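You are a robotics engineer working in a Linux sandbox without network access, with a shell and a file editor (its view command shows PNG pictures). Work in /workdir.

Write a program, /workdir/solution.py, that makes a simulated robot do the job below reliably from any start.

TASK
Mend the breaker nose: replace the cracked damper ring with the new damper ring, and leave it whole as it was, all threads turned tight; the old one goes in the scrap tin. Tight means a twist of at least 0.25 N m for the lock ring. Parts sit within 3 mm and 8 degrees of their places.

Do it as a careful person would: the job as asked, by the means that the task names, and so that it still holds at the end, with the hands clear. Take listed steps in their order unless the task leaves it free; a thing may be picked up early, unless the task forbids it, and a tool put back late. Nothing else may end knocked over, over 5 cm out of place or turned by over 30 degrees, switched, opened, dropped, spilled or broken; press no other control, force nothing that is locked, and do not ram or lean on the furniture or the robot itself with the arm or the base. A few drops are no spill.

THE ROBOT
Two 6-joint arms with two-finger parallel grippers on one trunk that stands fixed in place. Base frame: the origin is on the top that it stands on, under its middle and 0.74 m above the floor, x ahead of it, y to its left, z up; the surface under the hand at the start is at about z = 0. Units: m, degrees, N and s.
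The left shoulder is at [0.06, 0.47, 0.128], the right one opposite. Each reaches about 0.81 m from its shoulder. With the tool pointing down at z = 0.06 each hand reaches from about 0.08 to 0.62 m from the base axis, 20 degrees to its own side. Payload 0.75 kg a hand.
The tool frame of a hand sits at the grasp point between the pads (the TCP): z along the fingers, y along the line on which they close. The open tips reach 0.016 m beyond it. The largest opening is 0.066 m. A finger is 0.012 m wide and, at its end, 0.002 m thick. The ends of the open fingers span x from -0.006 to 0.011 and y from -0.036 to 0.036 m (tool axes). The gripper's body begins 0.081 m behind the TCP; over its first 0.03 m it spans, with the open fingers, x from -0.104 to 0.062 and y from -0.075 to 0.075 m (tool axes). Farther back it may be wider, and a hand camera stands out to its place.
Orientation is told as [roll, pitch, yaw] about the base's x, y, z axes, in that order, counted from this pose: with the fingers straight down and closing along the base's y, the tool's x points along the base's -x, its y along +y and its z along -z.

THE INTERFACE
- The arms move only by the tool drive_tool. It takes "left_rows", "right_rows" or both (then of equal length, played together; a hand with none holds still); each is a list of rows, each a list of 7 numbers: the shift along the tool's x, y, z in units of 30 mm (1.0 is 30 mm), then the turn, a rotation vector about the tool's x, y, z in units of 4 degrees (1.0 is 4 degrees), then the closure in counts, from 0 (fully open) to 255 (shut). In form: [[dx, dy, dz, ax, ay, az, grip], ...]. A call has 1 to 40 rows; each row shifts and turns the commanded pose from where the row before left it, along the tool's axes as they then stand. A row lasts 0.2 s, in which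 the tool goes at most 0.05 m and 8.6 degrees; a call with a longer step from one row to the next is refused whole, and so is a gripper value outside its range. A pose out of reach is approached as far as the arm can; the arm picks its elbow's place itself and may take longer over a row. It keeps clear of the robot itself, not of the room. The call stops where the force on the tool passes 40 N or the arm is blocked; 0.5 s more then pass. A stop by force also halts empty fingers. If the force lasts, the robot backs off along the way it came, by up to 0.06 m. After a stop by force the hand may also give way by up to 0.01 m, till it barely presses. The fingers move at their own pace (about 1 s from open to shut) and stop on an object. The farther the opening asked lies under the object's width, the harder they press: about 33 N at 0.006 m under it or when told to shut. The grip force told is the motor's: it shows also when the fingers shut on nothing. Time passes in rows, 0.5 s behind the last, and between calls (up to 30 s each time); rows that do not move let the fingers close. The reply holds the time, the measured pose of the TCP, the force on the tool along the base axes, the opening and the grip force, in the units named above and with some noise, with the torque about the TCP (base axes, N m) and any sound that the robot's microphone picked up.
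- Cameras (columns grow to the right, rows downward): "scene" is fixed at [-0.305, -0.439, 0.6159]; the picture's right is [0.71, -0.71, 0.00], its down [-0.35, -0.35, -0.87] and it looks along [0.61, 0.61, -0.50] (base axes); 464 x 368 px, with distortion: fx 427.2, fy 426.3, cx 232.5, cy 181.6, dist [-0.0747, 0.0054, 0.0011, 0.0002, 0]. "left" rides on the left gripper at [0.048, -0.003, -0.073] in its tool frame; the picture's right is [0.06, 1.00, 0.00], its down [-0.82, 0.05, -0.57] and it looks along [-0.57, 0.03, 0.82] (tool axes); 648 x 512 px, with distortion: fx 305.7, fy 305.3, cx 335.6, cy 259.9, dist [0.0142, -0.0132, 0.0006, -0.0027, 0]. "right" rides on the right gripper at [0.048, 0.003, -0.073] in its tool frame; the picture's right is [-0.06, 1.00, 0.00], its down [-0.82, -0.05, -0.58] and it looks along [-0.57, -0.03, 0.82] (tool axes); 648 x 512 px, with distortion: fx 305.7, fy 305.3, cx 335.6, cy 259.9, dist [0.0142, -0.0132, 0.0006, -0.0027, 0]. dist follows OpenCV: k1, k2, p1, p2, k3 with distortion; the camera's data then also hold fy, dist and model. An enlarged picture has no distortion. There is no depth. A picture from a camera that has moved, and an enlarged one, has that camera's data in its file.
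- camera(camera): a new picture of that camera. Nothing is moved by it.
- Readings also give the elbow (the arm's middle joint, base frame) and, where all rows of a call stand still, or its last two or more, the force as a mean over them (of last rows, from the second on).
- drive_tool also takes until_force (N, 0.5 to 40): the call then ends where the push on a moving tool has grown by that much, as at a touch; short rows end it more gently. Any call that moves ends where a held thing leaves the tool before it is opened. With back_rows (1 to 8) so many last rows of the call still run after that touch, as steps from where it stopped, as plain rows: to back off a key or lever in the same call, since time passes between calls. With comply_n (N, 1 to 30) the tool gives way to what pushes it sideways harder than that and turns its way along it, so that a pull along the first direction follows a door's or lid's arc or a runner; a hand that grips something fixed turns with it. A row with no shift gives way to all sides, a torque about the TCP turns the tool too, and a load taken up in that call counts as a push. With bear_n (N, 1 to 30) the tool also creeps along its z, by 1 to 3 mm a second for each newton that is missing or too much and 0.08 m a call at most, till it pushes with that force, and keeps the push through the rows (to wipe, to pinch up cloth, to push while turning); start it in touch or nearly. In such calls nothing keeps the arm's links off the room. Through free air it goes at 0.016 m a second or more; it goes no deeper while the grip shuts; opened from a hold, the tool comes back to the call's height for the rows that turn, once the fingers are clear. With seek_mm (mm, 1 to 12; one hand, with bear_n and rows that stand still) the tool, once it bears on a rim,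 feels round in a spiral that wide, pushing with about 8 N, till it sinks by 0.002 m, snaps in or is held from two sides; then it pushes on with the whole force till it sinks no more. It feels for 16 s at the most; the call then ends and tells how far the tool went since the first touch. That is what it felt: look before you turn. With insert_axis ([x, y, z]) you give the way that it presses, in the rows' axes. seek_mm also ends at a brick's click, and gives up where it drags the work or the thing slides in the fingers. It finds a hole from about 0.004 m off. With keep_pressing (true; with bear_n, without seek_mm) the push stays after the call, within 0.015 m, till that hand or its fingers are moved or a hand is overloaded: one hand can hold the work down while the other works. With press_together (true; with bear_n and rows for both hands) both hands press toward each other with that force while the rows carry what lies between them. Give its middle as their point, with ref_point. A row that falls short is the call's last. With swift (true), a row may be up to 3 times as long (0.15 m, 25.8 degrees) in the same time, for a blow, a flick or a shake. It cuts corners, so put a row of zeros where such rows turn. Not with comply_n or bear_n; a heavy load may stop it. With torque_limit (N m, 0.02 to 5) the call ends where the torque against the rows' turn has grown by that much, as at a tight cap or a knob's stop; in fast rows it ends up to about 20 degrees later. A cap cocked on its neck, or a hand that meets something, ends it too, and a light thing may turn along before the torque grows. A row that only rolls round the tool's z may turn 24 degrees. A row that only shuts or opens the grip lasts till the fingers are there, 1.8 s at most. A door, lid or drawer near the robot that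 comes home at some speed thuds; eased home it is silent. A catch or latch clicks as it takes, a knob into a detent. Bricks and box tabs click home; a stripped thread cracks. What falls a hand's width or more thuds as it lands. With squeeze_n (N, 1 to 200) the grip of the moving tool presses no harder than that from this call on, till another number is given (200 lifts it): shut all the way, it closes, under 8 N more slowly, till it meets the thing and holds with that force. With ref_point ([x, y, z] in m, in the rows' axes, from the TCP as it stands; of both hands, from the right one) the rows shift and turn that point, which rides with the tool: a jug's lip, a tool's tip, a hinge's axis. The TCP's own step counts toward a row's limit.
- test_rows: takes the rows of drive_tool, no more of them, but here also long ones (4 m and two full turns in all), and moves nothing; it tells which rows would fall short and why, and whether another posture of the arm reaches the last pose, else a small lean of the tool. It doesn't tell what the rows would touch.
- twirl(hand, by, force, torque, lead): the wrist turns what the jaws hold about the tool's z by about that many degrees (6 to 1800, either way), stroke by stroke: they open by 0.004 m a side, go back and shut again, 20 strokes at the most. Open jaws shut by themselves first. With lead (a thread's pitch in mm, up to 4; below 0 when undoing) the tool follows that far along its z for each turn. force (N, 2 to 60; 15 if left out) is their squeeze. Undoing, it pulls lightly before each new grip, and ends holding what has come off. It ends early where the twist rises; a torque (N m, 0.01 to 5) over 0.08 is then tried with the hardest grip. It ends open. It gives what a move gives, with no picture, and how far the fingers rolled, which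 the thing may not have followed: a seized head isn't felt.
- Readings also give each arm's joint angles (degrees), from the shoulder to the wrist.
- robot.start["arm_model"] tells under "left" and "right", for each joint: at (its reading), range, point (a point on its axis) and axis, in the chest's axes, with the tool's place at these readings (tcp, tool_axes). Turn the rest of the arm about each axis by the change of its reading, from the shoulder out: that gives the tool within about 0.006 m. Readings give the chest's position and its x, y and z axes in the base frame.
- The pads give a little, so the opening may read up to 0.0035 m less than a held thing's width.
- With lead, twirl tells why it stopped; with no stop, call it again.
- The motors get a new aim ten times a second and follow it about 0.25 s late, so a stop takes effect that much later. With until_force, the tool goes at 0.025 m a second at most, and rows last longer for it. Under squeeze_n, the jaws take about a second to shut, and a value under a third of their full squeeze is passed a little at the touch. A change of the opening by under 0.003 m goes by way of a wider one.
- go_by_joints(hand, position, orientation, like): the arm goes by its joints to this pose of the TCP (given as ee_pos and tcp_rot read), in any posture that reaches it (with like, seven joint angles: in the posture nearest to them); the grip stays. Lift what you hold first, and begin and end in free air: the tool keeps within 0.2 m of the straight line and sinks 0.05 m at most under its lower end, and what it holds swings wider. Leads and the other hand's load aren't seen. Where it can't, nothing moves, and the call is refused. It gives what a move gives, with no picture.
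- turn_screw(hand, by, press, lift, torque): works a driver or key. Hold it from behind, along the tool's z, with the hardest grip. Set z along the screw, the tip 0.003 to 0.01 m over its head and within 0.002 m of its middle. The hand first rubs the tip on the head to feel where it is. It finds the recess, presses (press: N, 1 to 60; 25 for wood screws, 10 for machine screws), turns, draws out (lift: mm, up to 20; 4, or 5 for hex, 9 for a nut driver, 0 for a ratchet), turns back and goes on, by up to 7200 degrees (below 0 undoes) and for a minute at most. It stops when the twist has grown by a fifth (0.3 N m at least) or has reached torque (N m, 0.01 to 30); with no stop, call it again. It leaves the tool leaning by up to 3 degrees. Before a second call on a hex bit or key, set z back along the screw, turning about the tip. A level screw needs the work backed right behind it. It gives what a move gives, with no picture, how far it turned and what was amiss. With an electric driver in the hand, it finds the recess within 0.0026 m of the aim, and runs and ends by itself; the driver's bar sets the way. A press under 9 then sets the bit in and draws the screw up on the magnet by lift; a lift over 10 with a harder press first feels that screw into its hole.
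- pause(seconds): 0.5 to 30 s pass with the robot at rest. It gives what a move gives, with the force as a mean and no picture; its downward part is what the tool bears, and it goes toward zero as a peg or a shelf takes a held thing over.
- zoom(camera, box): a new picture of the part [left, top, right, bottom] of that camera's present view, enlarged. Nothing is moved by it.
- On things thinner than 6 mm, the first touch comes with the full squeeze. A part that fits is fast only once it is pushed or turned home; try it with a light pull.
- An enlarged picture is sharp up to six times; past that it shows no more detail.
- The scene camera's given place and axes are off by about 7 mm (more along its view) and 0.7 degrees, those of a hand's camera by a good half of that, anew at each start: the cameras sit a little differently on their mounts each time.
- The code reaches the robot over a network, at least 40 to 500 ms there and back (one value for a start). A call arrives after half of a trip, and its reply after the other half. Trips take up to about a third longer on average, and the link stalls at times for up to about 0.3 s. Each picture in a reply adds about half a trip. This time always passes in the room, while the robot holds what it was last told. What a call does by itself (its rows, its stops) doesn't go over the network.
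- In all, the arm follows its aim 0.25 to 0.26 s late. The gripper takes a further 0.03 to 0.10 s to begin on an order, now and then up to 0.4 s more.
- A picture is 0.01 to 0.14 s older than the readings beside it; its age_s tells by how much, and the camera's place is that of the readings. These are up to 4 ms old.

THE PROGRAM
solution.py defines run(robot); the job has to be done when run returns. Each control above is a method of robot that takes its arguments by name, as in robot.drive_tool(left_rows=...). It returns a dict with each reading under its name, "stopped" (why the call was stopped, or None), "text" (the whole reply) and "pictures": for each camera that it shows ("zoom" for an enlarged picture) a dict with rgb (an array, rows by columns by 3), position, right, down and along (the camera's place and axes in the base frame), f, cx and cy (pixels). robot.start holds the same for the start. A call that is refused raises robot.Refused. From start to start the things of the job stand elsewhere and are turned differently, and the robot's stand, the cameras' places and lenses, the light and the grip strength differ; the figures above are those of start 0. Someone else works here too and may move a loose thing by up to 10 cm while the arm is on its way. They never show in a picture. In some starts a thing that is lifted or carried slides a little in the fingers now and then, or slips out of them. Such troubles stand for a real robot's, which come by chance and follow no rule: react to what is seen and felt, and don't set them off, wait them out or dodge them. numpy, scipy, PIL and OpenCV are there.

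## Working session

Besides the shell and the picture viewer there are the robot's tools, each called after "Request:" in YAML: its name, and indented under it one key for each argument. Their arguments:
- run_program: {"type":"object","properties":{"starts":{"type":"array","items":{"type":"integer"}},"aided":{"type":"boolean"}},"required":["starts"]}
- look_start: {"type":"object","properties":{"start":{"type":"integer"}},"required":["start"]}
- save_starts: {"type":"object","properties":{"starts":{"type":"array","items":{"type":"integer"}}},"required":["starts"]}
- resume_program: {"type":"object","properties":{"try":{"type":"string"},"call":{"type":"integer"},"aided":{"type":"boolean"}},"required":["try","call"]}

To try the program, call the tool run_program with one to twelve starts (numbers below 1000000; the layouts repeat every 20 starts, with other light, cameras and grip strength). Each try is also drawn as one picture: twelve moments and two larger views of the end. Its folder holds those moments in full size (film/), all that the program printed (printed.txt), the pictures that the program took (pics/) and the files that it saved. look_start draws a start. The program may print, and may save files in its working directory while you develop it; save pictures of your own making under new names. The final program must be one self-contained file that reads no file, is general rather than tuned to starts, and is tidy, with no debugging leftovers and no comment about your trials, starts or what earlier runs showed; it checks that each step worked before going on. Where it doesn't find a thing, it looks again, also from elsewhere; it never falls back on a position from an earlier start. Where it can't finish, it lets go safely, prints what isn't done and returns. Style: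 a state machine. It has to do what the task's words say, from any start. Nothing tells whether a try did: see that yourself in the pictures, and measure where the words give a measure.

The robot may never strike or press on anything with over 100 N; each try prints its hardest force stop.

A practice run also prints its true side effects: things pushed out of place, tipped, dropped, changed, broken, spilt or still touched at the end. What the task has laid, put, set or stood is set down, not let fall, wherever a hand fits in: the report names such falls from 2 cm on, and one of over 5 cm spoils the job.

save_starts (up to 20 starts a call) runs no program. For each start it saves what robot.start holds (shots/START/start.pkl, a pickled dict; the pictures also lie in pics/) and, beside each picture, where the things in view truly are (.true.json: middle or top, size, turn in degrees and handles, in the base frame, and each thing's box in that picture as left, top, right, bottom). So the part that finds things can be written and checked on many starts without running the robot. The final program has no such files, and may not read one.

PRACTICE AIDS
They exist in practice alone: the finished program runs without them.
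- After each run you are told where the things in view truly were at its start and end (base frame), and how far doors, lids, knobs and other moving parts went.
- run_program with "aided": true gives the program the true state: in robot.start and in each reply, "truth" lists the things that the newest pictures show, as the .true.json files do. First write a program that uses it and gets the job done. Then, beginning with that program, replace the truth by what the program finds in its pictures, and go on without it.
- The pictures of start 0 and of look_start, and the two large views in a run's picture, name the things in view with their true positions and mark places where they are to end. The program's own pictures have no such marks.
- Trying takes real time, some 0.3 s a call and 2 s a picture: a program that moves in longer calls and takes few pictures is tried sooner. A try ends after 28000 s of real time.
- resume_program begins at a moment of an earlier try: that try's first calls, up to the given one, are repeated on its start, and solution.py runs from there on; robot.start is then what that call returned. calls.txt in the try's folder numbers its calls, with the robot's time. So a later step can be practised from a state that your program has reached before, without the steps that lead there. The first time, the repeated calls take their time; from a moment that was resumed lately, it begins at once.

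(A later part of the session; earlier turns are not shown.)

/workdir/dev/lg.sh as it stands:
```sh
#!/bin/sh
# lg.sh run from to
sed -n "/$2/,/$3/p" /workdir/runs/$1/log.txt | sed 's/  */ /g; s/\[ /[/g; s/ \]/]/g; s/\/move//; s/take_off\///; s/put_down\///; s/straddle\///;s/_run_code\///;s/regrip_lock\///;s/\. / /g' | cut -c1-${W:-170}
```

Request:
run_program:
  starts: [70,72,77,90,130,121,123,124,125,127,128,129]
  aided: true

```text
start 70: the program ran to its end; ended at 708 s after 357 calls; force stops 1, the hardest at 40 N; side effects: none; picture: runs/020_start70/film.png
truly, at the start (base frame, m): new damper ring middle [0.326, 0.128, 0.007], turned 85.0 degrees; grip sleeve middle [0.335, -0.01, 0.105], turned -90.0 degrees; lock ring middle [0.335, -0.01, 0.127], turned -90.0 degrees; dust cap middle [0.335, -0.01, 0.145], turned -90.0 degrees; cracked damper ring middle [0.335, -0.01, 0.073], turned -90.0 degrees; scrap tin top [0.444, -0.183, 0.004], turned -61.0 degrees; breaker leaflet middle [0.502, 0.149, 0.133], turned -90.0 degrees; scrap tin middle [0.444, -0.183, 0.018], turned -61.0 degrees; extension bar middle [0.035, 0.29, 0.009], turned -94.0 degrees
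truly, at the end (base frame, m): new damper ring middle [0.335, -0.01, 0.073], turned 156.0 degrees; thrust collar middle [0.335, -0.01, 0.084], turned -90.0 degrees; grip sleeve middle [0.335, -0.01, 0.105], turned -91.0 degrees; lock ring middle [0.335, -0.01, 0.127], turned -47.0 degrees; dust cap middle [0.335, -0.01, 0.145], turned -91.0 degrees; cracked damper ring middle [0.443, -0.179, 0.011], turned -122.0 degrees; scrap tin top [0.446, -0.182, 0.004], turned -61.0 degrees; breaker leaflet middle [0.502, 0.149, 0.133], turned -90.0 degrees; scrap tin middle [0.446, -0.182, 0.018], turned -61.0 degrees; demolition breaker middle [0.589, -0.424, 0.04], turned -90.0 degrees
calls 357 t 708 real 641 ['39 cap s are from after the stop); the commanded pose is now the measured one']

start 72: the program ran to its end; ended at 678 s after 331 calls; force stops 0; side effects: none; picture: runs/020_start72/film.png
truly, at the start (base frame, m): new damper ring middle [0.283, 0.162, 0.007], turned 31.0 degrees; thrust collar middle [0.285, 0.04, 0.084], turned -90.0 degrees; grip sleeve middle [0.285, 0.04, 0.105], turned -90.0 degrees; lock ring middle [0.285, 0.04, 0.127], turned -90.0 degrees; dust cap middle [0.285, 0.04, 0.145], turned -90.0 degrees; cracked damper ring middle [0.285, 0.04, 0.073], turned -90.0 degrees; scrap tin top [0.212, -0.148, 0.004], turned -92.0 degrees; scrap tin middle [0.212, -0.148, 0.018], turned -92.0 degrees; breaker leaflet middle [0.478, 0.076, 0.133], turned -86.0 degrees
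truly, at the end (base frame, m): new damper ring middle [0.285, 0.04, 0.073], turned -27.0 degrees; thrust collar middle [0.285, 0.04, 0.084], turned -91.0 degrees; grip sleeve middle [0.285, 0.04, 0.105], turned -90.0 degrees; lock ring middle [0.285, 0.04, 0.127], turned -63.0 degrees; dust cap middle [0.285, 0.04, 0.145], turned -91.0 degrees; cracked damper ring middle [0.212, -0.148, 0.011], turned -32.0 degrees; scrap tin top [0.212, -0.148, 0.004], turned -92.0 degrees; demolition breaker middle [0.539, -0.374, 0.04], turned -90.0 degrees; breaker leaflet middle [0.478, 0.076, 0.133], turned -86.0 degrees; scrap tin middle [0.212, -0.148, 0.018], turned -92.0 degrees
calls 331 t 678 real 543 ['243 lock PICK_UP: the fingers missed the lock ring']

start 77: the program ran to its end; ended at 563 s after 299 calls; force stops 0; side effects: none; picture: runs/020_start77/film.png
truly, at the start (base frame, m): new damper ring middle [0.113, 0.086, 0.007], turned -110.0 degrees; grip sleeve middle [0.235, -0.01, 0.105], turned -90.0 degrees; lock ring middle [0.235, -0.01, 0.127], turned -90.0 degrees; dust cap middle [0.235, -0.01, 0.145], turned -90.0 degrees; cracked damper ring middle [0.235, -0.01, 0.073], turned -90.0 degrees; scrap tin top [0.182, -0.2, 0.004], turned -102.0 degrees; breaker leaflet middle [0.453, 0.078, 0.133], turned -81.0 degrees; scrap tin middle [0.182, -0.2, 0.018], turned -102.0 degrees
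truly, at the end (base frame, m): new damper ring middle [0.235, -0.01, 0.073], turned -118.0 degrees; thrust collar middle [0.235, -0.01, 0.084], turned -80.0 degrees; grip sleeve middle [0.235, -0.01, 0.105], turned -90.0 degrees; lock ring middle [0.235, -0.01, 0.127], turned 17.0 degrees; dust cap middle [0.235, -0.01, 0.145], turned -80.0 degrees; cracked damper ring middle [0.183, -0.197, 0.011], turned -174.0 degrees; scrap tin top [0.182, -0.199, 0.004], turned -102.0 degrees; demolition breaker middle [0.489, -0.424, 0.04], turned -90.0 degrees; breaker leaflet middle [0.453, 0.078, 0.133], turned -81.0 degrees; scrap tin middle [0.182, -0.199, 0.018], turned -102.0 degrees
calls 299 t 563 real 489 []

start 90: the program ran to its end; ended at 677 s after 348 calls; force stops 1, the hardest at 40 N; side effects: none; picture: runs/020_start90/film.png
truly, at the start (base frame, m): new damper ring middle [0.326, 0.128, 0.007], turned 85.0 degrees; thrust collar middle [0.335, -0.01, 0.084], turned -90.0 degrees; grip sleeve middle [0.335, -0.01, 0.105], turned -90.0 degrees; lock ring middle [0.335, -0.01, 0.127], turned -90.0 degrees; dust cap middle [0.335, -0.01, 0.145], turned -90.0 degrees; cracked damper ring middle [0.335, -0.01, 0.073], turned -90.0 degrees; scrap tin top [0.444, -0.183, 0.004], turned -61.0 degrees; breaker leaflet middle [0.502, 0.149, 0.133], turned -90.0 degrees; scrap tin middle [0.444, -0.183, 0.018], turned -61.0 degrees; extension bar middle [0.035, 0.29, 0.009], turned -94.0 degrees
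truly, at the end (base frame, m): new damper ring middle [0.335, -0.01, 0.073], turned 167.0 degrees; thrust collar middle [0.335, -0.01, 0.084], turned -91.0 degrees; grip sleeve middle [0.335, -0.01, 0.105], turned -93.0 degrees; lock ring middle [0.335, -0.01, 0.127], turned 13.0 degrees; dust cap middle [0.335, -0.01, 0.145], turned -90.0 degrees; cracked damper ring middle [0.443, -0.179, 0.011], turned -122.0 degrees; scrap tin top [0.445, -0.183, 0.004], turned -61.0 degrees; breaker leaflet middle [0.502, 0.149, 0.133], turned -90.0 degrees; demolition breaker middle [0.589, -0.424, 0.04], turned -90.0 degrees; scrap tin middle [0.445, -0.183, 0.018], turned -61.0 degrees
calls 348 t 677 real 561 ['38 cap s are from after the stop); the commanded pose is now the measured one']

start 130: the program ran to its end; ended at 694 s after 390 calls; force stops 0; side effects: none; picture: runs/020_start130/film.png
truly, at the start (base frame, m): new damper ring middle [0.326, 0.128, 0.007], turned 85.0 degrees; grip sleeve middle [0.335, -0.01, 0.105], turned -90.0 degrees; lock ring middle [0.335, -0.01, 0.127], turned -90.0 degrees; dust cap middle [0.335, -0.01, 0.145], turned -90.0 degrees; cracked damper ring middle [0.335, -0.01, 0.073], turned -90.0 degrees; scrap tin top [0.445, -0.183, 0.004], turned -61.0 degrees; scrap tin middle [0.445, -0.183, 0.018], turned -61.0 degrees; breaker leaflet middle [0.502, 0.15, 0.133], turned -90.0 degrees; extension bar middle [0.035, 0.29, 0.009], turned -94.0 degrees
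truly, at the end (base frame, m): new damper ring middle [0.335, -0.01, 0.073], turned -130.0 degrees; thrust collar middle [0.335, -0.01, 0.084], turned -91.0 degrees; grip sleeve middle [0.335, -0.01, 0.105], turned -90.0 degrees; lock ring middle [0.335, -0.01, 0.127], turned 13.0 degrees; dust cap middle [0.335, -0.01, 0.145], turned -90.0 degrees; cracked damper ring middle [0.443, -0.18, 0.011], turned -122.0 degrees; scrap tin top [0.445, -0.183, 0.004], turned -61.0 degrees; breaker leaflet middle [0.502, 0.15, 0.133], turned -90.0 degrees; scrap tin middle [0.445, -0.183, 0.018], turned -61.0 degrees; demolition breaker middle [0.589, -0.424, 0.04], turned -90.0 degrees
calls 390 t 694 real 589 []

start 121: the program ran to its end; ended at 558 s after 303 calls; force stops 0; side effects: none; picture: runs/020_start121/film.png
truly, at the start (base frame, m): new damper ring middle [0.219, 0.215, 0.007], turned -90.0 degrees; thrust collar middle [0.235, -0.01, 0.084], turned -90.0 degrees; grip sleeve middle [0.235, -0.01, 0.105], turned -90.0 degrees; lock ring middle [0.235, -0.01, 0.127], turned -90.0 degrees; dust cap middle [0.235, -0.01, 0.145], turned -90.0 degrees; cracked damper ring middle [0.235, -0.01, 0.073], turned -90.0 degrees; scrap tin top [0.142, -0.137, 0.004], turned -94.0 degrees; breaker leaflet middle [0.487, 0.076, 0.133], turned -87.0 degrees; scrap tin middle [0.142, -0.137, 0.018], turned -94.0 degrees; demolition breaker middle [0.489, -0.424, 0.04], turned -90.0 degrees
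truly, at the end (base frame, m): new damper ring middle [0.235, -0.01, 0.073], turned -102.0 degrees; thrust collar middle [0.235, -0.01, 0.084], turned 129.0 degrees; grip sleeve middle [0.235, -0.01, 0.105], turned -89.0 degrees; lock ring middle [0.235, -0.01, 0.127], turned 1.0 degrees; dust cap middle [0.235, -0.01, 0.145], turned -90.0 degrees; cracked damper ring middle [0.141, -0.138, 0.011], turned -163.0 degrees; scrap tin top [0.142, -0.137, 0.004], turned -94.0 degrees; demolition breaker middle [0.489, -0.424, 0.04], turned -90.0 degrees; breaker leaflet middle [0.487, 0.076, 0.133], turned -87.0 degrees; scrap tin middle [0.142, -0.137, 0.018], turned -94.0 degrees
calls 303 t 558 real 477 []

start 123: the program ran to its end; ended at 644 s after 321 calls; force stops 0; side effects: none; picture: runs/020_start123/film.png
truly, at the start (base frame, m): new damper ring middle [0.32, 0.098, 0.007], turned 147.0 degrees; grip sleeve middle [0.235, -0.01, 0.105], turned -90.0 degrees; lock ring middle [0.235, -0.01, 0.127], turned -90.0 degrees; dust cap middle [0.235, -0.01, 0.145], turned -90.0 degrees; cracked damper ring middle [0.235, -0.01, 0.073], turned -90.0 degrees; scrap tin top [0.227, -0.168, 0.004], turned -110.0 degrees; scrap tin middle [0.227, -0.168, 0.018], turned -110.0 degrees; breaker leaflet middle [0.493, 0.121, 0.133], turned -92.0 degrees
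truly, at the end (base frame, m): new damper ring middle [0.235, -0.01, 0.073], turned 152.0 degrees; thrust collar middle [0.235, -0.01, 0.084], turned 121.0 degrees; grip sleeve middle [0.235, -0.01, 0.105], turned -90.0 degrees; lock ring middle [0.235, -0.01, 0.127], turned 3.0 degrees; dust cap middle [0.235, -0.01, 0.145], turned -89.0 degrees; cracked damper ring middle [0.225, -0.167, 0.011], turned -177.0 degrees; scrap tin top [0.228, -0.168, 0.004], turned -110.0 degrees; demolition breaker middle [0.489, -0.424, 0.04], turned -90.0 degrees; breaker leaflet middle [0.493, 0.121, 0.133], turned -92.0 degrees; scrap tin middle [0.228, -0.168, 0.018], turned -110.0 degrees
calls 321 t 644 real 544 []

start 124: the program ran to its end; ended at 666 s after 312 calls; force stops 0; side effects: none; picture: runs/020_start124/film.png
truly, at the start (base frame, m): new damper ring middle [0.266, 0.086, 0.007], turned -176.0 degrees; grip sleeve middle [0.235, -0.01, 0.105], turned -90.0 degrees; lock ring middle [0.235, -0.01, 0.127], turned -90.0 degrees; dust cap middle [0.235, -0.01, 0.145], turned -90.0 degrees; cracked damper ring middle [0.235, -0.01, 0.073], turned -90.0 degrees; scrap tin top [0.193, -0.207, 0.004], turned -88.0 degrees; scrap tin middle [0.193, -0.207, 0.018], turned -88.0 degrees; demolition breaker middle [0.489, -0.424, 0.04], turned -90.0 degrees; breaker leaflet middle [0.496, 0.092, 0.133], turned -86.0 degrees
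truly, at the end (base frame, m): new damper ring middle [0.235, -0.01, 0.073], turned 36.0 degrees; thrust collar middle [0.235, -0.01, 0.084], turned -89.0 degrees; grip sleeve middle [0.235, -0.01, 0.105], turned -89.0 degrees; lock ring middle [0.235, -0.01, 0.127], turned 17.0 degrees; dust cap middle [0.235, -0.01, 0.145], turned -100.0 degrees; cracked damper ring middle [0.195, -0.208, 0.011], turned -125.0 degrees; scrap tin top [0.193, -0.207, 0.004], turned -88.0 degrees; demolition breaker middle [0.489, -0.424, 0.04], turned -90.0 degrees; breaker leaflet middle [0.496, 0.092, 0.133], turned -86.0 degrees; scrap tin middle [0.193, -0.207, 0.018], turned -88.0 degrees
calls 312 t 666 real 551 []

start 125: the program ran to its end; ended at 944 s after 561 calls; force stops 0; side effects: none; picture: runs/020_start125/film.png
truly, at the start (base frame, m): new damper ring middle [0.315, 0.137, 0.007], turned 164.0 degrees; grip sleeve middle [0.285, 0.04, 0.105], turned -90.0 degrees; lock ring middle [0.285, 0.04, 0.127], turned -90.0 degrees; dust cap middle [0.285, 0.04, 0.145], turned -90.0 degrees; cracked damper ring middle [0.285, 0.04, 0.073], turned -90.0 degrees; scrap tin top [0.3, -0.105, 0.004], turned -92.0 degrees; scrap tin middle [0.3, -0.105, 0.018], turned -92.0 degrees; breaker leaflet middle [0.55, 0.097, 0.133], turned -87.0 degrees
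truly, at the end (base frame, m): new damper ring middle [0.315, 0.137, 0.007], turned 164.0 degrees; thrust collar middle [0.187, -0.099, 0.019], turned -51.0 degrees; grip sleeve middle [0.185, -0.006, 0.016], turned 167.0 degrees; lock ring middle [0.222, 0.148, 0.006], turned -127.0 degrees; dust cap middle [0.181, 0.083, 0.011], turned 140.0 degrees; cracked damper ring middle [0.187, -0.099, 0.007], turned -55.0 degrees; scrap tin top [0.3, -0.105, 0.004], turned -92.0 degrees; demolition breaker middle [0.539, -0.374, 0.04], turned -90.0 degrees; breaker leaflet middle [0.55, 0.097, 0.133], turned -87.0 degrees; scrap tin middle [0.3, -0.105, 0.018], turned -92.0 degrees
calls 561 t 944 real 815 ['117 collar e held thing left the tool; the commanded pose is now the measured one', '136 old PUT_DOWN: the cracked damper ring met something on its way down', '145 old PUT_DOWN: the cracked damper ring met something on its way down', '194 old SEARCH: the cracked damper ring was not seen', '227 old SEARCH: the cracked damper ring was not seen', '260 old SEARCH: the cracked damper ring was not seen', '293 old SEARCH: the cracked damper ring was not seen', '326 old SEARCH: the cracked damper ring was not seen', '359 old SEARCH: the cracked damper ring was not seen', '393 old SEARCH: the cracked damper ring was not seen', '426 old SEARCH: the cracked damper ring was not seen', '459 old SEARCH: the cracked damper ring was not seen', '492 old SEARCH: the cracked damper ring was not seen', '525 old SEARCH: the cracked damper ring was not seen', '558 old SEARCH: the cracked damper ring was not seen']

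start 127: the program ran to its end; ended at 620 s after 309 calls; force stops 0; side effects: none; picture: runs/020_start127/film.png
truly, at the start (base frame, m): new damper ring middle [0.095, 0.196, 0.007], turned -4.0 degrees; grip sleeve middle [0.185, -0.01, 0.105], turned -90.0 degrees; lock ring middle [0.185, -0.01, 0.127], turned -90.0 degrees; dust cap middle [0.185, -0.01, 0.145], turned -90.0 degrees; cracked damper ring middle [0.185, -0.01, 0.073], turned -90.0 degrees; scrap tin top [0.165, -0.257, 0.004], turned -96.0 degrees; breaker leaflet middle [0.363, 0.087, 0.133], turned -80.0 degrees; scrap tin middle [0.165, -0.257, 0.018], turned -96.0 degrees; demolition breaker middle [0.439, -0.424, 0.04], turned -90.0 degrees
truly, at the end (base frame, m): new damper ring middle [0.185, -0.01, 0.073], turned -17.0 degrees; thrust collar middle [0.185, -0.01, 0.084], turned -114.0 degrees; grip sleeve middle [0.185, -0.01, 0.105], turned -91.0 degrees; lock ring middle [0.185, -0.01, 0.127], turned -2.0 degrees; dust cap middle [0.185, -0.01, 0.145], turned -96.0 degrees; cracked damper ring middle [0.169, -0.257, 0.011], turned -142.0 degrees; scrap tin top [0.165, -0.257, 0.004], turned -96.0 degrees; demolition breaker middle [0.439, -0.424, 0.04], turned -90.0 degrees; breaker leaflet middle [0.363, 0.087, 0.133], turned -80.0 degrees; scrap tin middle [0.165, -0.257, 0.018], turned -96.0 degrees
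calls 309 t 620 real 515 []

start 128: the program ran to its end; ended at 637 s after 306 calls; force stops 0; side effects: none; picture: runs/020_start128/film.png
truly, at the start (base frame, m): new damper ring middle [0.306, 0.186, 0.007], turned -127.0 degrees; grip sleeve middle [0.235, -0.01, 0.105], turned -90.0 degrees; lock ring middle [0.235, -0.01, 0.127], turned -90.0 degrees; dust cap middle [0.235, -0.01, 0.145], turned -90.0 degrees; cracked damper ring middle [0.235, -0.01, 0.073], turned -90.0 degrees; scrap tin top [0.186, -0.251, 0.004], turned -130.0 degrees; breaker leaflet middle [0.502, 0.02, 0.133], turned -88.0 degrees; scrap tin middle [0.186, -0.251, 0.018], turned -130.0 degrees; demolition breaker middle [0.489, -0.424, 0.04], turned -90.0 degrees
truly, at the end (base frame, m): new damper ring middle [0.235, -0.01, 0.073], turned -138.0 degrees; thrust collar middle [0.235, -0.01, 0.084], turned -89.0 degrees; grip sleeve middle [0.235, -0.01, 0.105], turned -90.0 degrees; lock ring middle [0.235, -0.01, 0.127], turned 19.0 degrees; dust cap middle [0.235, -0.01, 0.145], turned -90.0 degrees; cracked damper ring middle [0.19, -0.251, 0.011], turned -19.0 degrees; scrap tin top [0.186, -0.251, 0.004], turned -130.0 degrees; demolition breaker middle [0.489, -0.424, 0.04], turned -90.0 degrees; scrap tin middle [0.186, -0.251, 0.018], turned -130.0 degrees; breaker leaflet middle [0.502, 0.02, 0.133], turned -88.0 degrees
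calls 306 t 636 real 523 []

start 129: the program ran to its end; ended at 586 s after 294 calls; force stops 0; side effects: none; picture: runs/020_start129/film.png
truly, at the start (base frame, m): new damper ring middle [0.303, 0.08, 0.007], turned -21.0 degrees; grip sleeve middle [0.235, -0.01, 0.105], turned -90.0 degrees; lock ring middle [0.235, -0.01, 0.127], turned -90.0 degrees; dust cap middle [0.235, -0.01, 0.145], turned -90.0 degrees; cracked damper ring middle [0.235, -0.01, 0.073], turned -90.0 degrees; scrap tin top [0.184, -0.189, 0.004], turned -127.0 degrees; scrap tin middle [0.184, -0.189, 0.018], turned -127.0 degrees; demolition breaker middle [0.489, -0.424, 0.04], turned -90.0 degrees; breaker leaflet middle [0.482, 0.139, 0.133], turned -94.0 degrees
truly, at the end (base frame, m): new damper ring middle [0.235, -0.01, 0.073], turned -164.0 degrees; thrust collar middle [0.235, -0.01, 0.084], turned 121.0 degrees; grip sleeve middle [0.235, -0.01, 0.105], turned -91.0 degrees; lock ring middle [0.235, -0.01, 0.127], turned 19.0 degrees; dust cap middle [0.235, -0.01, 0.145], turned -90.0 degrees; cracked damper ring middle [0.187, -0.189, 0.011], turned -13.0 degrees; scrap tin top [0.184, -0.188, 0.004], turned -127.0 degrees; demolition breaker middle [0.489, -0.424, 0.04], turned -90.0 degrees; breaker leaflet middle [0.482, 0.139, 0.133], turned -94.0 degrees; scrap tin middle [0.184, -0.188, 0.018], turned -127.0 degrees
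calls 294 t 586 real 491 []
```

```bash
cd /workdir && W=220 dev/lg.sh 020_start125 'TAKE_OFF collar' '== 16[0-9] '
```

```text
== 108 TAKE_OFF collar t 208 real 209
109 l take_hold/travel 17 [0 -0.6 170.5] [-0.2 0.5] j6 1 w 56.8 g 0 [-3 5 -5.] 0.04 
110 look
 jig 0.91 214 [-0.1 0.1 0.1]
111 l glide 10 [1.3 -0.6 98.2] [-0.3 0.4] j6 1 w 56.8 g 0 [-3 5 -4.] -0.05 
112 l glide 5 [1.1 0.3 81.9] [-0.2 0.5] j6 1 w 56.8 g 0 [-5 8 -5.] 0.0 
113 l settle 4 [1.6 -1.1 83.8] [-0 0.3] j6 1 w 56.8 g 0 [-1 2 0.] -0.08 
114 l take_hold/pinch/grip 2 [0.2 -2.2 84.1] [-0.3 0.1] j6 1 w 40.7 g 33 [-2 2 0.] 0.04 
115 l glide 7 [-0.3 -1.9 90.6] [-0.5 0.4] j6 1 w 40.7 g 34 [4 -10 -1.] 0.03 
 T collar [0 0 86.] tilt 0 yaw -90.0
116 l draw_off/glide 14 [0.9 -2.1 136.3] [-0.5 0.7] j6 1 w 40.7 g 33 [-3 7 -7.] -0.03 foot [0.6 0.1 132.3] 
 T collar [1 0 132.] tilt 1 yaw -90.0
117 l draw_off/glide 12 [0.9 -2.8 176.] [-0.2 0.4] j6 2 w 24.6 g 0 [4 -7 4.] 0.01 foot [0.6 -0.6 171.9] ['stopped in row 12 (left hand): the held thing left the tool; the commanded pose is now the measured one']
 T collar [-1 0 122.] tilt 18 yaw -85.0
TAKE_OFF: the left arm was stopped: stopped in row 12 (left hand): the held thing left the tool; the commanded pose is now the measured one
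!! collar e held thing left the tool; the commanded pose is now the measured one
== 117 RECOVER collar t 228 real 225
118 l recover/let_go/grip 2 [1 -2.8 175.8] [-0.2 0.4] j6 2 w 56.7 g 0 [3 -6 4.] 0.0 foot [0.7 -0.6 171.7] 
119 l recover/glide 4 [0.1 -3.5 175.6] [-0.4 0.2] j6 2 w 56.7 g 0 [1 -4 3.] 0.04 
120 look
 jig 0.83 196 [0.3 -0.1 0.1]
 spindle collar None
== 120 CHOOSE collar t 231 real 229
== 120 TAKE_OFF old t 231 real 229
121 look
 jig 0.81 193 [0 0 -0.]
122 l glide 12 [-0.7 -0.9 90.1] [-0.4 0.] j6 0 w 58.5 g 0 [-5 9 -6.] 0.0 
123 l glide 6 [0 -1.6 69.9] [-0.2 -0.1] j6 1 w 58.5 g 0 [-4 10 -4.] 0.03 
124 l take_hold/pinch/grip 2 [-0.1 -2.2 70.5] [-0.2 -0.2] j6 1 w 42.4 g 33 [-2 4 -1.] 0.03 
125 l glide 7 [-0 -2.8 79.9] [-0.5 0.2] j6 0 w 42.4 g 33 [-0 1 -3.] -0.04 
 T old [0 0 75.] tilt 0 yaw -90.0
126 l draw_off/glide 16 [0.2 -2.4 135.9] [-0.7 0.4] j6 0 w 42.4 g 33 [10 -18 4.] 0.01 foot [0.3 -0.2 131.5] 
 T collar [1 0 145.] tilt 1 yaw -86.0
 T old [0 -1 131.] tilt 1 yaw -90.0
127 l draw_off/glide 12 [0.1 -3 173.3] [-0.5 0.2] j6 0 w 42.4 g 33 [1 -2 -3.] 0.04 foot [0.2 -0.8 168.8] 
 T collar [0 -1 183.] tilt 0 yaw -86.0
 T old [0 -1 169.] tilt 0 yaw -90.0
== 127 PUT_DOWN old t 247 real 244
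128 l over_free_spot/travel 11 [-95.1 -140.8 176.] [2.6 -11.] j6 51 w 42.4 g 33 [-2 6 -5.] 0.07 foot [-96 -139.9 171.2] 
 T collar [-98 -136 179.] tilt 11 yaw -50.0
 T old [-98 -139 165.] tilt 11 yaw -55.0
129 look
 part old 0.51 55 tool [2.4 0.2 11.9] [-2.6 -0.] world [-97 -138.6 179.5] False
130 l set_down 8 [-90.3 -142.1 42.2] [-0.1 0.] j6 50 w 42.4 g 33 [1 -1 1.] -0.03 foot [-92.3 -140.9 46.3] 
 T collar [-92 -140 51.] tilt 0 yaw -51.0
 T old [-92 -140 37.] tilt 0 yaw -55.0
131 look
 part old 0.38 45 tool [0.9 0 13.9] [-0.4 0.] world [-90.8 -141.5 44.] False
132 l set_down/glide 9 [-91.4 -141 5.] [-0.1 0.1] j6 50 w 42.4 g 33 [-6 25 -1.] 0.07 foot [-93.6 -139.9 9.1] 
 T collar [-93 -138 14.] tilt 0 yaw -50.0
 T old [-93 -139 0.] tilt 0 yaw -55.0
133 l press/glide 5 [-91.2 -142.4 4.9] [-0 -0.2] j6 51 w 42.4 g 33 [5 -22 14.] 0.15 foot [-93.4 -141.3 9.] 
 T collar [-93 -140 14.] tilt 0 yaw -50.0
134 l press/glide 5 [-91.4 -142.8 5.] [0.1 -0.4] j6 50 w 42.4 g 33 [-1 7 4.] 0.0 foot [-93.6 -141.7 9.1] 
135 l press/glide 5 [-91.1 -143 5.] [0.1 -0.3] j6 51 w 42.4 g 33 [5 -23 12.] 0.1 foot [-93.3 -141.9 9.1] 
136 l press/glide 5 [-91.2 -143.1 5.1] [0.1 -0.6] j6 50 w 42.4 g 33 [-6 26 -1.] 0.02 foot [-93.4 -142 9.2] 
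 T old [-93 -141 0.] tilt 0 yaw -55.0
PUT_DOWN: the cracked damper ring met something on its way down
!! old PUT_DOWN: the cracked damper ring met something on its way down
== 136 RECOVER old t 261 real 264
== 136 PUT_DOWN old t 261 real 264
137 l over_free_spot/travel 9 [-90.8 -142.4 163.] [2.7 -11.3] j6 50 w 42.4 g 33 [3 -15 4.] 0.01 foot [-93.2 -140.5 166.7] 
 T collar [-94 -138 166.] tilt 11 yaw -50.0
 T old [-93 -140 152.] tilt 11 yaw -55.0
138 look
 part old 0.48 57 tool [-1.9 0.2 17.1] [-1.2 -0.1] world [-88.6 -142.9 162.2] False
139 l set_down 7 [-93 -142.7 38.6] [-0 0.3] j6 51 w 42.4 g 34 [-5 20 -4.] 0.05 foot [-95.2 -141.6 42.7] 
 T collar [-95 -140 47.] tilt 1 yaw -50.0
 T old [-95 -140 33.] tilt 1 yaw -55.0
140 look
 part old 0.48 56 tool [1.5 0.3 12.4] [-0.7 -0.] world [-94 -141.6 42.9] False
141 l set_down/glide 8 [-93.1 -141.4 4.9] [-0.1 0.2] j6 51 w 42.4 g 33 [2 -4 4.] 0.02 foot [-95.2 -140.4 9.] 
 T collar [-95 -139 14.] tilt 0 yaw -50.0
 T old [-95 -139 0.] tilt 0 yaw -55.0
142 l press/glide 5 [-93 -141.7 4.9] [-0.1 -0.3] j6 50 w 42.4 g 33 [5 -20 14.] 0.01 foot [-95.2 -140.6 9.] 
143 l press/glide 5 [-93.1 -142.3 4.8] [0 -0.3] j6 51 w 42.4 g 33 [-8 28 -0.] 0.05 foot [-95.3 -141.2 8.9] 
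144 l press/glide 5 [-93 -142.4 4.8] [0 -0.4] j6 51 w 42.4 g 33 [-6 26 0.] 0.04 foot [-95.2 -141.3 8.9] 
145 l press/glide 5 [-92.9 -142.5 4.8] [-0 -0.4] j6 51 w 42.4 g 33 [-1 1 7.] 0.04 foot [-95.1 -141.5 8.9] 
PUT_DOWN: the cracked damper ring met something on its way down
!! old PUT_DOWN: the cracked damper ring met something on its way down
== 145 RECOVER old t 275 real 283
== 145 PUT_DOWN old t 275 real 283
146 l over_free_spot/travel 9 [-92 -143.7 161.2] [2.5 -11.2] j6 50 w 42.4 g 33 [-3 11 -9.] 0.04 foot [-94.3 -141.8 164.9] 
 T collar [-95 -139 164.] tilt 11 yaw -50.0
 T old [-95 -141 150.] tilt 11 yaw -55.0
147 look
 part old 0.54 64 tool [-1.8 0.3 16.9] [-1.8 -0.1] world [-90.1 -144.1 161.4] False
148 l set_down 7 [-96.2 -140.4 41.5] [-0.1 0.5] j6 51 w 42.4 g 33 [0 1 -1.] -0.02 foot [-94.5 -140.9 40.7] 
 T collar [-98 -138 50.] tilt 1 yaw -50.0
 T old [-98 -138 36.] tilt 1 yaw -55.0
149 look
 part old 0.48 55 tool [1.6 0.1 20.] [-1.1 -0.] world [-97.4 -139.4 37.6] False
150 l set_down/glide 8 [-97 -139.7 5.] [-0.2 0.3] j6 51 w 42.4 g 33 [-5 20 -2.] 0.04 foot [-95.4 -140.5 4.2] 
 T collar [-99 -137 14.] tilt 0 yaw -50.0
 T old [-99 -137 0.] tilt 0 yaw -55.0
151 l press/glide 5 [-95.9 -141.5 5.1] [0.1 -0.6] j6 51 w 42.3 g 33 [-8 30 0.] 0.03 foot [-94.3 -142.3 4.3] 
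 T collar [-98 -139 14.] tilt 1 yaw -50.0
 T old [-98 -139 0.] tilt 1 yaw -55.0
152 l press/glide 5 [-95.8 -141.6 5.1] [0.1 -0.6] j6 51 w 42.3 g 34 [-6 25 -0.] 0.01 foot [-94.2 -142.4 4.3] 
153 l press/glide 5 [-95.7 -141.6 5.1] [0.1 -0.5] j6 51 w 42.3 g 33 [-7 29 -1.] 0.02 foot [-94.1 -142.4 4.3] 
154 l press/glide 5 [-95.8 -141.6 5.] [0 -0.4] j6 51 w 42.3 g 33 [2 -7 7.] -0.04 foot [-94.2 -142.4 4.1] 
155 l set_down/let_go/grip 2 [-95.8 -141.5 3.] [0.1 -0.6] j6 51 w 58.5 g 0 [4 -18 2.] -0.01 foot [-94.2 -142.3 2.2] 
156 l set_down/glide 8 [-96.3 -140.9 47.8] [-0.2 -0.1] j6 51 w 58.5 g 0 [-6 24 -4.] 0.01 
157 look
 find old [-94.7 -141.4 1.]
== 157 CHOOSE old t 292 real 303
158 l rest/travel 20 [-113.3 120.9 299.8] [0.1 -0.4] j6 0 w 58.5 g 0 [2 -3 2.] -0.02 
159 l rest/travel 10 [62.2 287.8 317.7] [-0.6 -0.9] j6 0 w 58.5 g 0 [4 -1 4.] -0.06 
160 r use/travel 10 [-94.5 -217.1 304.4] [0.2 0.8] j6 2 w 66.2 g 0 [-5 -10 -9.] -0.04 
== 160 PICK_UP old t 303 real 309
```

```bash
cd /workdir && W=260 dev/lg.sh 020_start70 'TAKE_OFF cap' 'PUT_DOWN cap'; W=260 dev/lg.sh 020_start90 'TAKE_OFF cap' 'PUT_DOWN cap';  dev/lg.sh 020_start72 'PICK_UP collar' 'SLIDE_ON lock'
```

```text
== 32 TAKE_OFF cap t 90 real 170
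33 r take_hold/travel 11 [-0.4 -0.8 174.3] [-0 -0.3] j6 0 w 48.0 g 0 [11 18 9.] -0.03 
34 look
 jig 0.99 195 [0.1 0.2 -0.1]
35 r glide 7 [0.9 1.4 136.8] [-0.3 -0.4] j6 0 w 48.0 g 0 [14 24 8.] 0.02 
36 r settle 4 [0.3 0.8 140.3] [-0.4 -0.5] j6 0 w 48.0 g 0 [5 9 3.] 0.04 
37 r settle 4 [0.4 1.3 141.5] [-0.3 -0.3] j6 1 w 48.0 g 0 [-11 -21 -9.] 0.02 
38 r take_hold/pinch/grip 2 [1.6 0.7 141.8] [-0.2 -0.4] j6 1 w 32.8 g 33 [-11 -20 -6.] 0.03 
39 r glide 7 [1.8 0.9 142.6] [-0.9 -1.7] j6 0 w 32.8 g 33 [13 23 15.] -0.07 ['heard: pop', 'stops so far: 1, the hardest at 40 N', 'stopped in row 6 (right hand): the force on the tool passed its limit at 40 N (the readings are from after the']
TAKE_OFF: the right arm was stopped: stopped in row 6 (right hand): the force on the tool passed its limit at 40 N (the readings are from after the stop); the commanded pose is now the measured one
!! cap s are from after the stop); the commanded pose is now the measured one
== 39 RECOVER cap t 110 real 181
40 r recover/let_go/grip 2 [1.7 1.1 140.4] [-0.9 -1.7] j6 1 w 47.4 g 0 [8 13 5.] -0.02 ['stops so far: 1, the hardest at 40 N']
41 r recover/glide 7 [0.6 2.2 175.1] [0.3 1.1] j6 0 w 47.4 g 0 [10 20 10.] 0.03 ['stops so far: 1, the hardest at 40 N']
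== 41 CHOOSE cap t 113 real 184
== 41 TAKE_OFF cap t 113 real 184
42 look
 jig 0.99 187 [0.2 0 0.1]
43 r glide 7 [-0.1 0.6 143.2] [-0.2 0.1] j6 1 w 47.4 g 0 [6 12 4.] 0.01 ['stops so far: 1, the hardest at 40 N']
44 r take_hold/pinch/grip 2 [0.4 -0.5 143.6] [-0.1 -0.1] j6 1 w 32.4 g 32 [-8 -16 -3.] 0.0 ['stops so far: 1, the hardest at 40 N']
45 r glide 7 [0.7 0.1 156.2] [-0.2 -0.2] j6 1 w 32.3 g 33 [9 14 6.] 0.0 ['stops so far: 1, the hardest at 40 N']
 T cap [0 0 148.] tilt 0 yaw -91.0
46 r draw_off/glide 9 [-0.9 0 185.4] [1.3 3.] j6 1 w 32.3 g 33 [-1 -2 -3.] 0.02 foot [-1.1 1 175.8] ['stops so far: 1, the hardest at 40 N']
 T cap [-2 0 176.] tilt 3 yaw -91.0
== 46 PUT_DOWN cap t 121 real 191
== 30 TAKE_OFF cap t 58 real 84
31 r take_hold/travel 11 [0 1.1 177.4] [-0.1 0.1] j6 0 w 48.2 g 0 [4 7 5.] -0.06 
32 look
 jig 0.98 205 [0.5 0.4 -0.6]
33 r glide 8 [0.6 1.4 137.9] [-0.5 -0.5] j6 0 w 48.2 g 0 [13 23 8.] -0.04 
34 r settle 4 [0.4 0.8 140.5] [-0.5 -0.5] j6 0 w 48.2 g 0 [-7 -13 -6.] 0.01 
35 r settle 4 [0.3 1 143.8] [-0.4 -0.4] j6 0 w 48.2 g 0 [-10 -17 -8.] -0.01 
36 r settle 4 [0.7 0.6 142.9] [-0.3 -0.6] j6 0 w 48.2 g 0 [-8 -15 -5.] -0.01 
37 r take_hold/pinch/grip 2 [0.7 0.8 142.9] [-0.3 -0.5] j6 0 w 32.6 g 33 [-1 -1 1.] 0.03 
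38 r glide 7 [0.6 0.6 142.8] [-0.9 -1.6] j6 0 w 32.6 g 33 [11 21 12.] -0.08 ['stops so far: 1, the hardest at 40 N', 'stopped in row 7 (right hand): the force on the tool passed its limit at 40 N (the readings are from after the']
TAKE_OFF: the right arm was stopped: stopped in row 7 (right hand): the force on the tool passed its limit at 40 N (the readings are from after the stop); the commanded pose is now the measured one
!! cap s are from after the stop); the commanded pose is now the measured one
== 38 RECOVER cap t 80 real 95
39 r recover/let_go/grip 2 [0.7 0.6 142.9] [-0.9 -1.6] j6 0 w 47.6 g 0 [-4 -7 -4.] -0.04 ['stops so far: 1, the hardest at 40 N']
40 r recover/glide 7 [-0.7 0.5 175.3] [0.3 1.1] j6 0 w 47.6 g 0 [0 0 -1.] 0.0 ['stops so far: 1, the hardest at 40 N']
== 40 CHOOSE cap t 84 real 97
== 40 TAKE_OFF cap t 84 real 97
41 look
 jig 0.98 191 [-0.4 -0 -0.1]
42 r glide 7 [0.8 0.6 144.] [0 -0.] j6 0 w 47.6 g 0 [-11 -19 -10.] 0.06 ['stops so far: 1, the hardest at 40 N']
43 r settle 4 [0 1 144.7] [0.1 0.] j6 1 w 47.6 g 0 [-12 -21 -10.] 0.01 ['stops so far: 1, the hardest at 40 N']
44 r settle 4 [0.2 1.3 143.5] [0.1 0.1] j6 0 w 47.6 g 0 [-8 -14 -7.] 0.07 ['stops so far: 1, the hardest at 40 N']
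45 r settle 4 [0.4 1.6 142.4] [-0 0.2] j6 0 w 47.6 g 0 [-7 -12 -6.] 0.05 ['stops so far: 1, the hardest at 40 N']
46 r take_hold/pinch/grip 2 [1.2 1.2 140.8] [0.2 0.1] j6 0 w 32.8 g 33 [6 10 4.] -0.01 ['stops so far: 1, the hardest at 40 N']
47 r glide 8 [0.8 1 158.1] [0.1 0.1] j6 0 w 32.8 g 33 [8 11 6.] -0.01 ['heard: pop', 'stops so far: 1, the hardest at 40 N']
 T cap [0 0 151.] tilt 1 yaw -90.0
48 r draw_off/glide 8 [-0.1 2.1 183.6] [1.4 3.1] j6 0 w 32.8 g 33 [-2 -3 -3.] 0.0 foot [-1.2 1.2 176.7] ['stops so far: 1, the hardest at 40 N']
 T cap [-1 0 175.] tilt 4 yaw -90.0
== 48 PUT_DOWN cap t 97 real 107
== 195 PICK_UP collar t 409 real 355
196 l pick_up/travel 9 [-171 79.6 178.3] [0.4 -0.4] j6 5 w 56.8 g 0 [-0 -1 0.] -0.06 
197 look
 find collar [-169.9 77.8 -0.3]
198 l pick_up 7 [-168.5 77 45.] [0.3 0.3] j6 5 w 56.8 g 0 [0 6 -5.] 0.06 
199 look
 find collar [-170.3 77.5 -0.1]
200 l glide 9 [-169.3 74.7 4.] [0.4 0.1] j6 5 w 56.8 g 0 [-0 -3 -2.] 0.01 
201 l settle 4 [-168.2 73.7 3.8] [0.4 -0.3] j6 5 w 56.8 g 0 [1 -2 -0.] -0.03 
202 l settle 4 [-168.8 74.8 3.8] [0.4 0.] j6 5 w 56.8 g 0 [1 -1 0.] 0.01 
203 l settle 4 [-169.8 75.9 3.1] [0.1 0.1] j6 4 w 56.8 g 0 [2 -3 1.] 0.02 
204 l pick_up/pinch/grip 2 [-169.3 75.8 3.2] [0.3 0.2] j6 5 w 40.5 g 33 [-0 3 -1.] 0.06 
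205 l pick_up/glide 8 [-170.3 76.3 47.2] [0.1 0.2] j6 5 w 40.5 g 33 [-0 -5 -1.] -0.09 foot [-171.4 78 43.9] 
 T collar [-163 92 44.] tilt 0 yaw -108.0
== 205 SLIDE_ON collar t 428 real 366
206 l slide_on/travel 14 [-0.9 -1.9 173.6] [-0.5 0.5] j6 5 w 40.5 g 33 [8 -14 5.] 0.02 foot [-2.5 -0.7 170.3] 
 T collar [-1 0 171.] tilt 1 yaw -90.0
207 look
 part collar 0.88 101 tool [0.1 -0.1 19.1] [0.4 -0.] world [-1 -0.9 170.4] True
 jig 0.92 164 [1.3 -0.8 -0.2]
208 l slide_on/settle 4 [-0.7 0.6 160.2] [-0.3 0.8] j6 5 w 40.5 g 33 [-5 9 -7.] -0.01 foot [-0.9 0.7 157.1] 
 T collar [-1 2 158.] tilt 1 yaw -91.0
209 l slide_on/settle 4 [-0.5 0.6 163.4] [-0.7 0.5] j6 5 w 40.5 g 33 [-2 4 -4.] -0.03 foot [-0.6 0.8 160.3] 
 T collar [0 2 161.] tilt 1 yaw -91.0
210 l slide_on/settle 4 [0.5 -0.3 163.5] [-0 0.4] j6 5 w 40.5 g 33 [2 -3 -1.] 0.01 foot [0.4 -0.2 160.3] 
211 l press/glide 6 [-1.1 -0.1 150.8] [-0.3 0.2] j6 4 w 40.5 g 33 [-4 8 -5.] -0.01 foot [-1.3 0 147.7] 
 T collar [-1 1 148.] tilt 0 yaw -91.0
212 l press/glide 6 [-1.1 0.5 140.2] [-0.2 0.3] j6 5 w 40.5 g 33 [-5 9 -5.] 0.02 foot [-1.2 0.6 137.] 
 T collar [-1 2 138.] tilt 0 yaw -91.0
213 l press/glide 6 [-0.2 -0.9 131.3] [0.1 -0.2] j6 5 w 40.5 g 33 [-6 11 -8.] 0.03 foot [-0.4 -0.8 128.2] 
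 T collar [0 1 126.] tilt 6 yaw -91.0
214 l press/glide 17 [-0.1 -1.7 82.2] [-0 -0.2] j6 5 w 40.5 g 34 [4 -8 5.] 0.0 foot [-0.2 -1.7 79.] 
 T collar [0 0 80.] tilt 0 yaw -91.0
215 l slide_on/let_go/grip 2 [-0.2 -0.8 79.5] [0 -0.1] j6 5 w 56.4 g 0 [6 -11 4.] 0.04 foot [-0.3 -0.7 76.3] 
216 l slide_on/glide 13 [-0.3 0.7 173.2] [-0.3 0.2] j6 5 w 56.4 g 0 [-2 3 -5.] -0.02 
== 216 INSPECT collar t 452 real 380
217 look
 jig 0.91 210 [-0.1 0.1 -0.]
 spindle collar 78.6
== 217 CHOOSE collar t 452 real 381
== 217 PICK_UP sleeve t 452 real 381
218 l pick_up/travel 12 [-98.7 -58.4 170.7] [0.2 0.5] j6 -86 w 65.5 g 0 [1 -5 -0.] -0.07 
219 look
 find sleeve [-97.2 -57.7 0.]
220 l pick_up 7 [-98.2 -59.4 52.9] [-0.1 0.5] j6 -86 w 65.5 g 0 [-2 3 -4.] 0.07 
221 look
 find sleeve [-98 -57.4 -0.3]
222 l glide 8 [-99 -56 11.6] [0.1 0.6] j6 -85 w 65.5 g 0 [-2 8 -4.] 0.11 
223 l settle 4 [-98.8 -58 13.3] [0.1 0.3] j6 -86 w 65.5 g 0 [1 -7 2.] 0.03 
224 l pick_up/pinch/grip 2 [-98.4 -57.4 14.3] [0 0.5] j6 -86 w 50.8 g 33 [-2 5 0.] -0.01 
225 l pick_up/glide 8 [-98.5 -57.6 58.] [0.2 0.2] j6 -85 w 50.8 g 34 [2 -7 -1.] 0.01 foot [-98 -57.7 43.3] 
 T sleeve [-101 -48 43.] tilt 0 yaw 167.0
== 225 SLIDE_ON sleeve t 467 real 390
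226 l slide_on/travel 18 [-0.6 -1.3 188.] [-0.3 0.2] j6 5 w 50.8 g 33 [0 -2 -2.] -0.01 foot [-0.6 -0.8 173.3] 
 T sleeve [0 -1 174.] tilt 1 yaw -90.0
227 look
 part sleeve 0.84 94 tool [-1 0.1 30.6] [0.7 -0.2] world [-0.1 -0.7 173.4] True
 jig 0.95 160 [1.4 0.1 -0.1]
228 l slide_on/settle 4 [-1.2 0.5 174.1] [-0.3 0.3] j6 5 w 50.8 g 34 [-7 10 -7.] 0.05 foot [-0.7 -0.3 159.6] 
 T sleeve [-1 1 160.] tilt 1 yaw -90.0
229 l press/glide 6 [-1.3 1.7 161.7] [-0.3 0.3] j6 5 w 50.8 g 33 [4 -8 1.] 0.02 foot [-0.8 1 147.2] 
 T sleeve [-1 2 147.] tilt 1 yaw -90.0
230 l press/glide 6 [-1.3 2.1 148.9] [-0.4 0.4] j6 5 w 50.8 g 33 [-1 -0 -5.] 0.02 foot [-0.8 1.3 134.4] 
 T sleeve [-1 3 134.] tilt 1 yaw -90.0
231 l press/glide 6 [-0.5 1.3 147.2] [0.4 -0.8] j6 5 w 50.8 g 33 [3 -8 6.] -0.02 foot [0.2 0.3 132.6] 
 T sleeve [0 2 132.] tilt 1 yaw -90.0
232 l press/glide 6 [-0.9 -0.2 136.8] [0.1 -0.4] j6 5 w 50.8 g 33 [-1 0 -6.] 0.04 foot [-0.3 -1.1 122.2] 
 T sleeve [0 1 122.] tilt 1 yaw -90.0
233 l press/glide 13 [-0.5 -0.7 102.9] [0.1 -0.5] j6 5 w 50.8 g 34 [6 -13 9.] -0.05 foot [0.1 -1.7 88.3] 
 T sleeve [0 0 89.] tilt 0 yaw -90.0
234 l slide_on/let_go/grip 2 [-0.9 0.6 101.] [-0 -0.3] j6 4 w 65.8 g 0 [3 -10 5.] 0.03 foot [-0.4 -0.4 86.4] 
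235 l slide_on/glide 11 [-0.4 0.9 172.7] [-0.4 0.4] j6 5 w 65.8 g 0 [2 -4 -0.] 0.0 
== 235 INSPECT sleeve t 489 real 408
236 look
 jig 0.95 191 [0 -0.1 0.3]
 spindle sleeve 88.0
== 236 CHOOSE sleeve t 489 real 409
== 236 PICK_UP lock t 489 real 410
237 l pick_up/travel 11 [-96.4 107.8 177.7] [0.5 -0.4] j6 -45 w 53.0 g 0 [-2 6 -6.] 0.0 
238 look
 find lock [-93.7 107.2 -0.4]
239 l pick_up 7 [-93.9 106.2 48.7] [-0.1 0.4] j6 -45 w 53.0 g 0 [-2 4 -3.] 0.02 
240 look
 find lock [-94.3 107.3 -0.1]
241 l glide 9 [-94.6 108 3.8] [-0 0.4] j6 -45 w 53.0 g 0 [1 2 -5.] 0.02 
 T lock [-103 183 0.] tilt 0 yaw -39.0
242 l settle 4 [-94.4 105.9 3.9] [0.1 -0.1] j6 -45 w 53.0 g 0 [3 -10 -3.] -0.05 
243 l pick_up/pinch/grip 2 [-93.9 106.4 3.9] [0.2 0.] j6 -45 w 24.6 g 0 [4 -8 -2.] 0.02 
PICK_UP: the fingers missed the lock ring
!! lock PICK_UP: the fingers missed the lock ring
== 243 RECOVER lock t 502 real 417
244 l recover/let_go/grip 2 [-94.6 106.1 4.] [-0 -0.1] j6 -45 w 52.8 g 0 [0 -3 -3.] 0.0 
245 l recover/glide 21 [-95 106.7 180.1] [0.5 -0.7] j6 -45 w 52.8 g 0 [2 -3 3.] -0.05 
== 245 CHOOSE lock t 509 real 420
== 245 PICK_UP lock t 509 real 420
246 look
 find lock [-117.7 172.6 -0.4]
== 246 CHOOSE lock t 509 real 421
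== 246 PICK_UP lock t 509 real 422
247 l pick_up/travel 7 [-96.2 136.5 178.8] [0.5 -0.6] j6 5 w 52.8 g 0 [-2 6 -4.] 0.04 
248 look
 find lock [-117.9 173.6 -1.8]
249 l pick_up 8 [-117.1 174.8 46.5] [-0.1 0.] j6 5 w 52.8 g 0 [2 -0 -7.] 0.01 
250 look
 find lock [-117.7 173.2 -0.7]
251 l settle 4 [-118.1 173.4 47.2] [-0.2 0.3] j6 5 w 52.8 g 0 [1 -2 -7.] 0.03 
252 l glide 9 [-116.8 173.4 4.5] [0 0.2] j6 5 w 52.8 g 0 [0 -3 -7.] 0.07 
253 l settle 4 [-116.8 173.4 3.1] [0.2 -0.2] j6 5 w 52.8 g 0 [2 -2 -6.] 0.05 
254 l settle 4 [-116 170.8 3.9] [0.4 -0.6] j6 5 w 52.8 g 0 [2 -6 -5.] 0.01 
255 l settle 4 [-117.4 173 3.6] [0.2 -0.2] j6 5 w 52.8 g 0 [2 -4 -5.] 0.02 
256 l settle 4 [-117.1 172.5 3.6] [0.3 -0.3] j6 5 w 52.8 g 0 [2 -6 -4.] 0.02 
257 l pick_up/pinch/grip 2 [-117.3 172.5 3.8] [0.2 -0.3] j6 5 w 36.6 g 33 [1 -5 -0.] -0.06 
258 l pick_up/glide 8 [-118.4 171.3 52.1] [0.6 -0.8] j6 5 w 36.6 g 33 [-1 -1 2.] -0.02 foot [-118.8 172 47.6] 
 T lock [-104 182 48.] tilt 1 yaw -39.0
== 258 SLIDE_ON lock t 531 real 433
```

```bash
cd /workdir/runs && ls -d 01[4-9]_* 02* | wc -l; for f in $(grep -l "left the tool\|slipped" */log.txt); do echo "## $f"; grep -B3 -A2 "^[0-9].*left the tool\|^[A-Z_]*: .*slipped" $f | sed 's/  */ /g' | cut -c1-150; done; grep -h "heard" */log.txt | grep -o "heard[^']*" | sort | uniq -c
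```

```text
74
## 015_start21/log.txt
139 r take_hold/pinch/grip 2 [-0.3 2. 70. ] [-0.1 0.1] j6 -1 w 42.8 g 33 [-0. -2. -0.] -0.01 
140 r take_off/glide/move 7 [-0.1 2.3 83.9] [-0.1 -0.3] j6 -1 w 42.8 g 33 [ 3. 5. -0.] 0.0 
 T old [ 0. 0. 80.] tilt 0 yaw -90.0
141 r draw_off/glide/move 16 [ -0.3 2.6 140.8] [-0.2 -0. ] j6 -1 w 24.9 g 0 [3. 8. 4.] 0.01 foot [ -0. 0.7 136.9] ['stopped in row 15 (right hand): th
 T old [ 0. 0. 66.] tilt 0 yaw -88.0
TAKE_OFF: the right arm was stopped: stopped in row 15 (right hand): the held thing left the tool; the commanded pose is now the measured one
## 017_start26/log.txt
 T lock [ 0. 0. 125.] tilt 0 yaw 28.0
292 r press/glide/move 6 [ -1.4 0.2 133.9] [0.2 0.7] j6 2 w 36.5 g 33 [ 2. 9. 11.] -0.03 foot [ 0. -0.6 130.3] 
293 r draw_off/glide/move 5 [ -1.2 0.1 134. ] [-0.5 -1.1] j6 2 w 36.5 g 33 [11. 22. 6.] 0.05 foot [ 0.2 -0.9 130.5] 
294 r draw_off/glide/move 12 [ -1.5 -0. 148.3] [-0.5 -1.1] j6 2 w 24.8 g 0 [4. 9. 5.] 0.05 foot [ -0.1 -1. 144.8] ['stopped in row 4 (right hand): the
SLIDE_ON: the right arm was stopped: stopped in row 4 (right hand): the held thing left the tool; the commanded pose is now the measured one
!! lock e held thing left the tool; the commanded pose is now the measured one
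## 017_start36/log.txt
214 l pick_up/glide/move 8 [-76.1 142.2 51.5] [ 0.4 -0.6] j6 1 w 25.1 g 0 [ 4. -7. 4.] -0.04 foot [-77. 143.1 49. ] 
 T collar [-78. 143. 0.] tilt 0 yaw -84.0
== 214 SLIDE_ON collar t 400 real 393
215 l slide_on/travel/move 13 [-76.4 143.2 52. ] [ 0.3 -0.4] j6 1 w 25.1 g 0 [-0. -0. 1.] -0.01 foot [-77.3 144. 49.5] ['stopped in row 1 (left hand):
SLIDE_ON: the left arm was stopped: stopped in row 1 (left hand): the held thing left the tool; the commanded pose is now the measured one
!! collar e held thing left the tool; the commanded pose is now the measured one
## 017_start38/log.txt
224 r straddle/glide/move 8 [-91.2 -85.4 1.4] [ 0. -0.4] j6 -130 w 52.5 g 0 [-2. -3. -6.] -0.06 
225 r straddle/settle/move 4 [-91.1 -81.7 3.9] [-0.1 0.1] j6 -131 w 52.5 g 0 [ 1. 6. -3.] -0.01 
226 r pick_up/pinch/grip 2 [-89.8 -82.1 3.8] [0.2 0.1] j6 -130 w 36.6 g 33 [ 3. 10. 0.] 0.0 
227 r pick_up/glide/move 8 [-90.6 -82. 53.7] [0.3 0.9] j6 -131 w 24.7 g 0 [-0. -2. -1.] 0.02 foot [-91.1 -81.7 49.3] ['stopped in row 8 (right hand): 
 T lock [-87. -83. 0.] tilt 0 yaw 171.0
PICK_UP: the right arm was stopped: stopped in row 8 (right hand): the held thing left the tool; the commanded pose is now the measured one
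## 020_start125/log.txt
 T collar [ 0. 0. 86.] tilt 0 yaw -90.0
116 l draw_off/glide/move 14 [ 0.9 -2.1 136.3] [-0.5 0.7] j6 1 w 40.7 g 33 [-3. 7. -7.] -0.03 foot [ 0.6 0.1 132.3] 
 T collar [ 1. 0. 132.] tilt 1 yaw -90.0
117 l draw_off/glide/move 12 [ 0.9 -2.8 176. ] [-0.2 0.4] j6 2 w 24.6 g 0 [ 4. -7. 4.] 0.01 foot [ 0.6 -0.6 171.9] ['stopped in row 12 (left hand): th
 T collar [ -1. 0. 122.] tilt 18 yaw -85.0
TAKE_OFF: the left arm was stopped: stopped in row 12 (left hand): the held thing left the tool; the commanded pose is now the measured one
     64 heard: pop
     52 heard: snap
```

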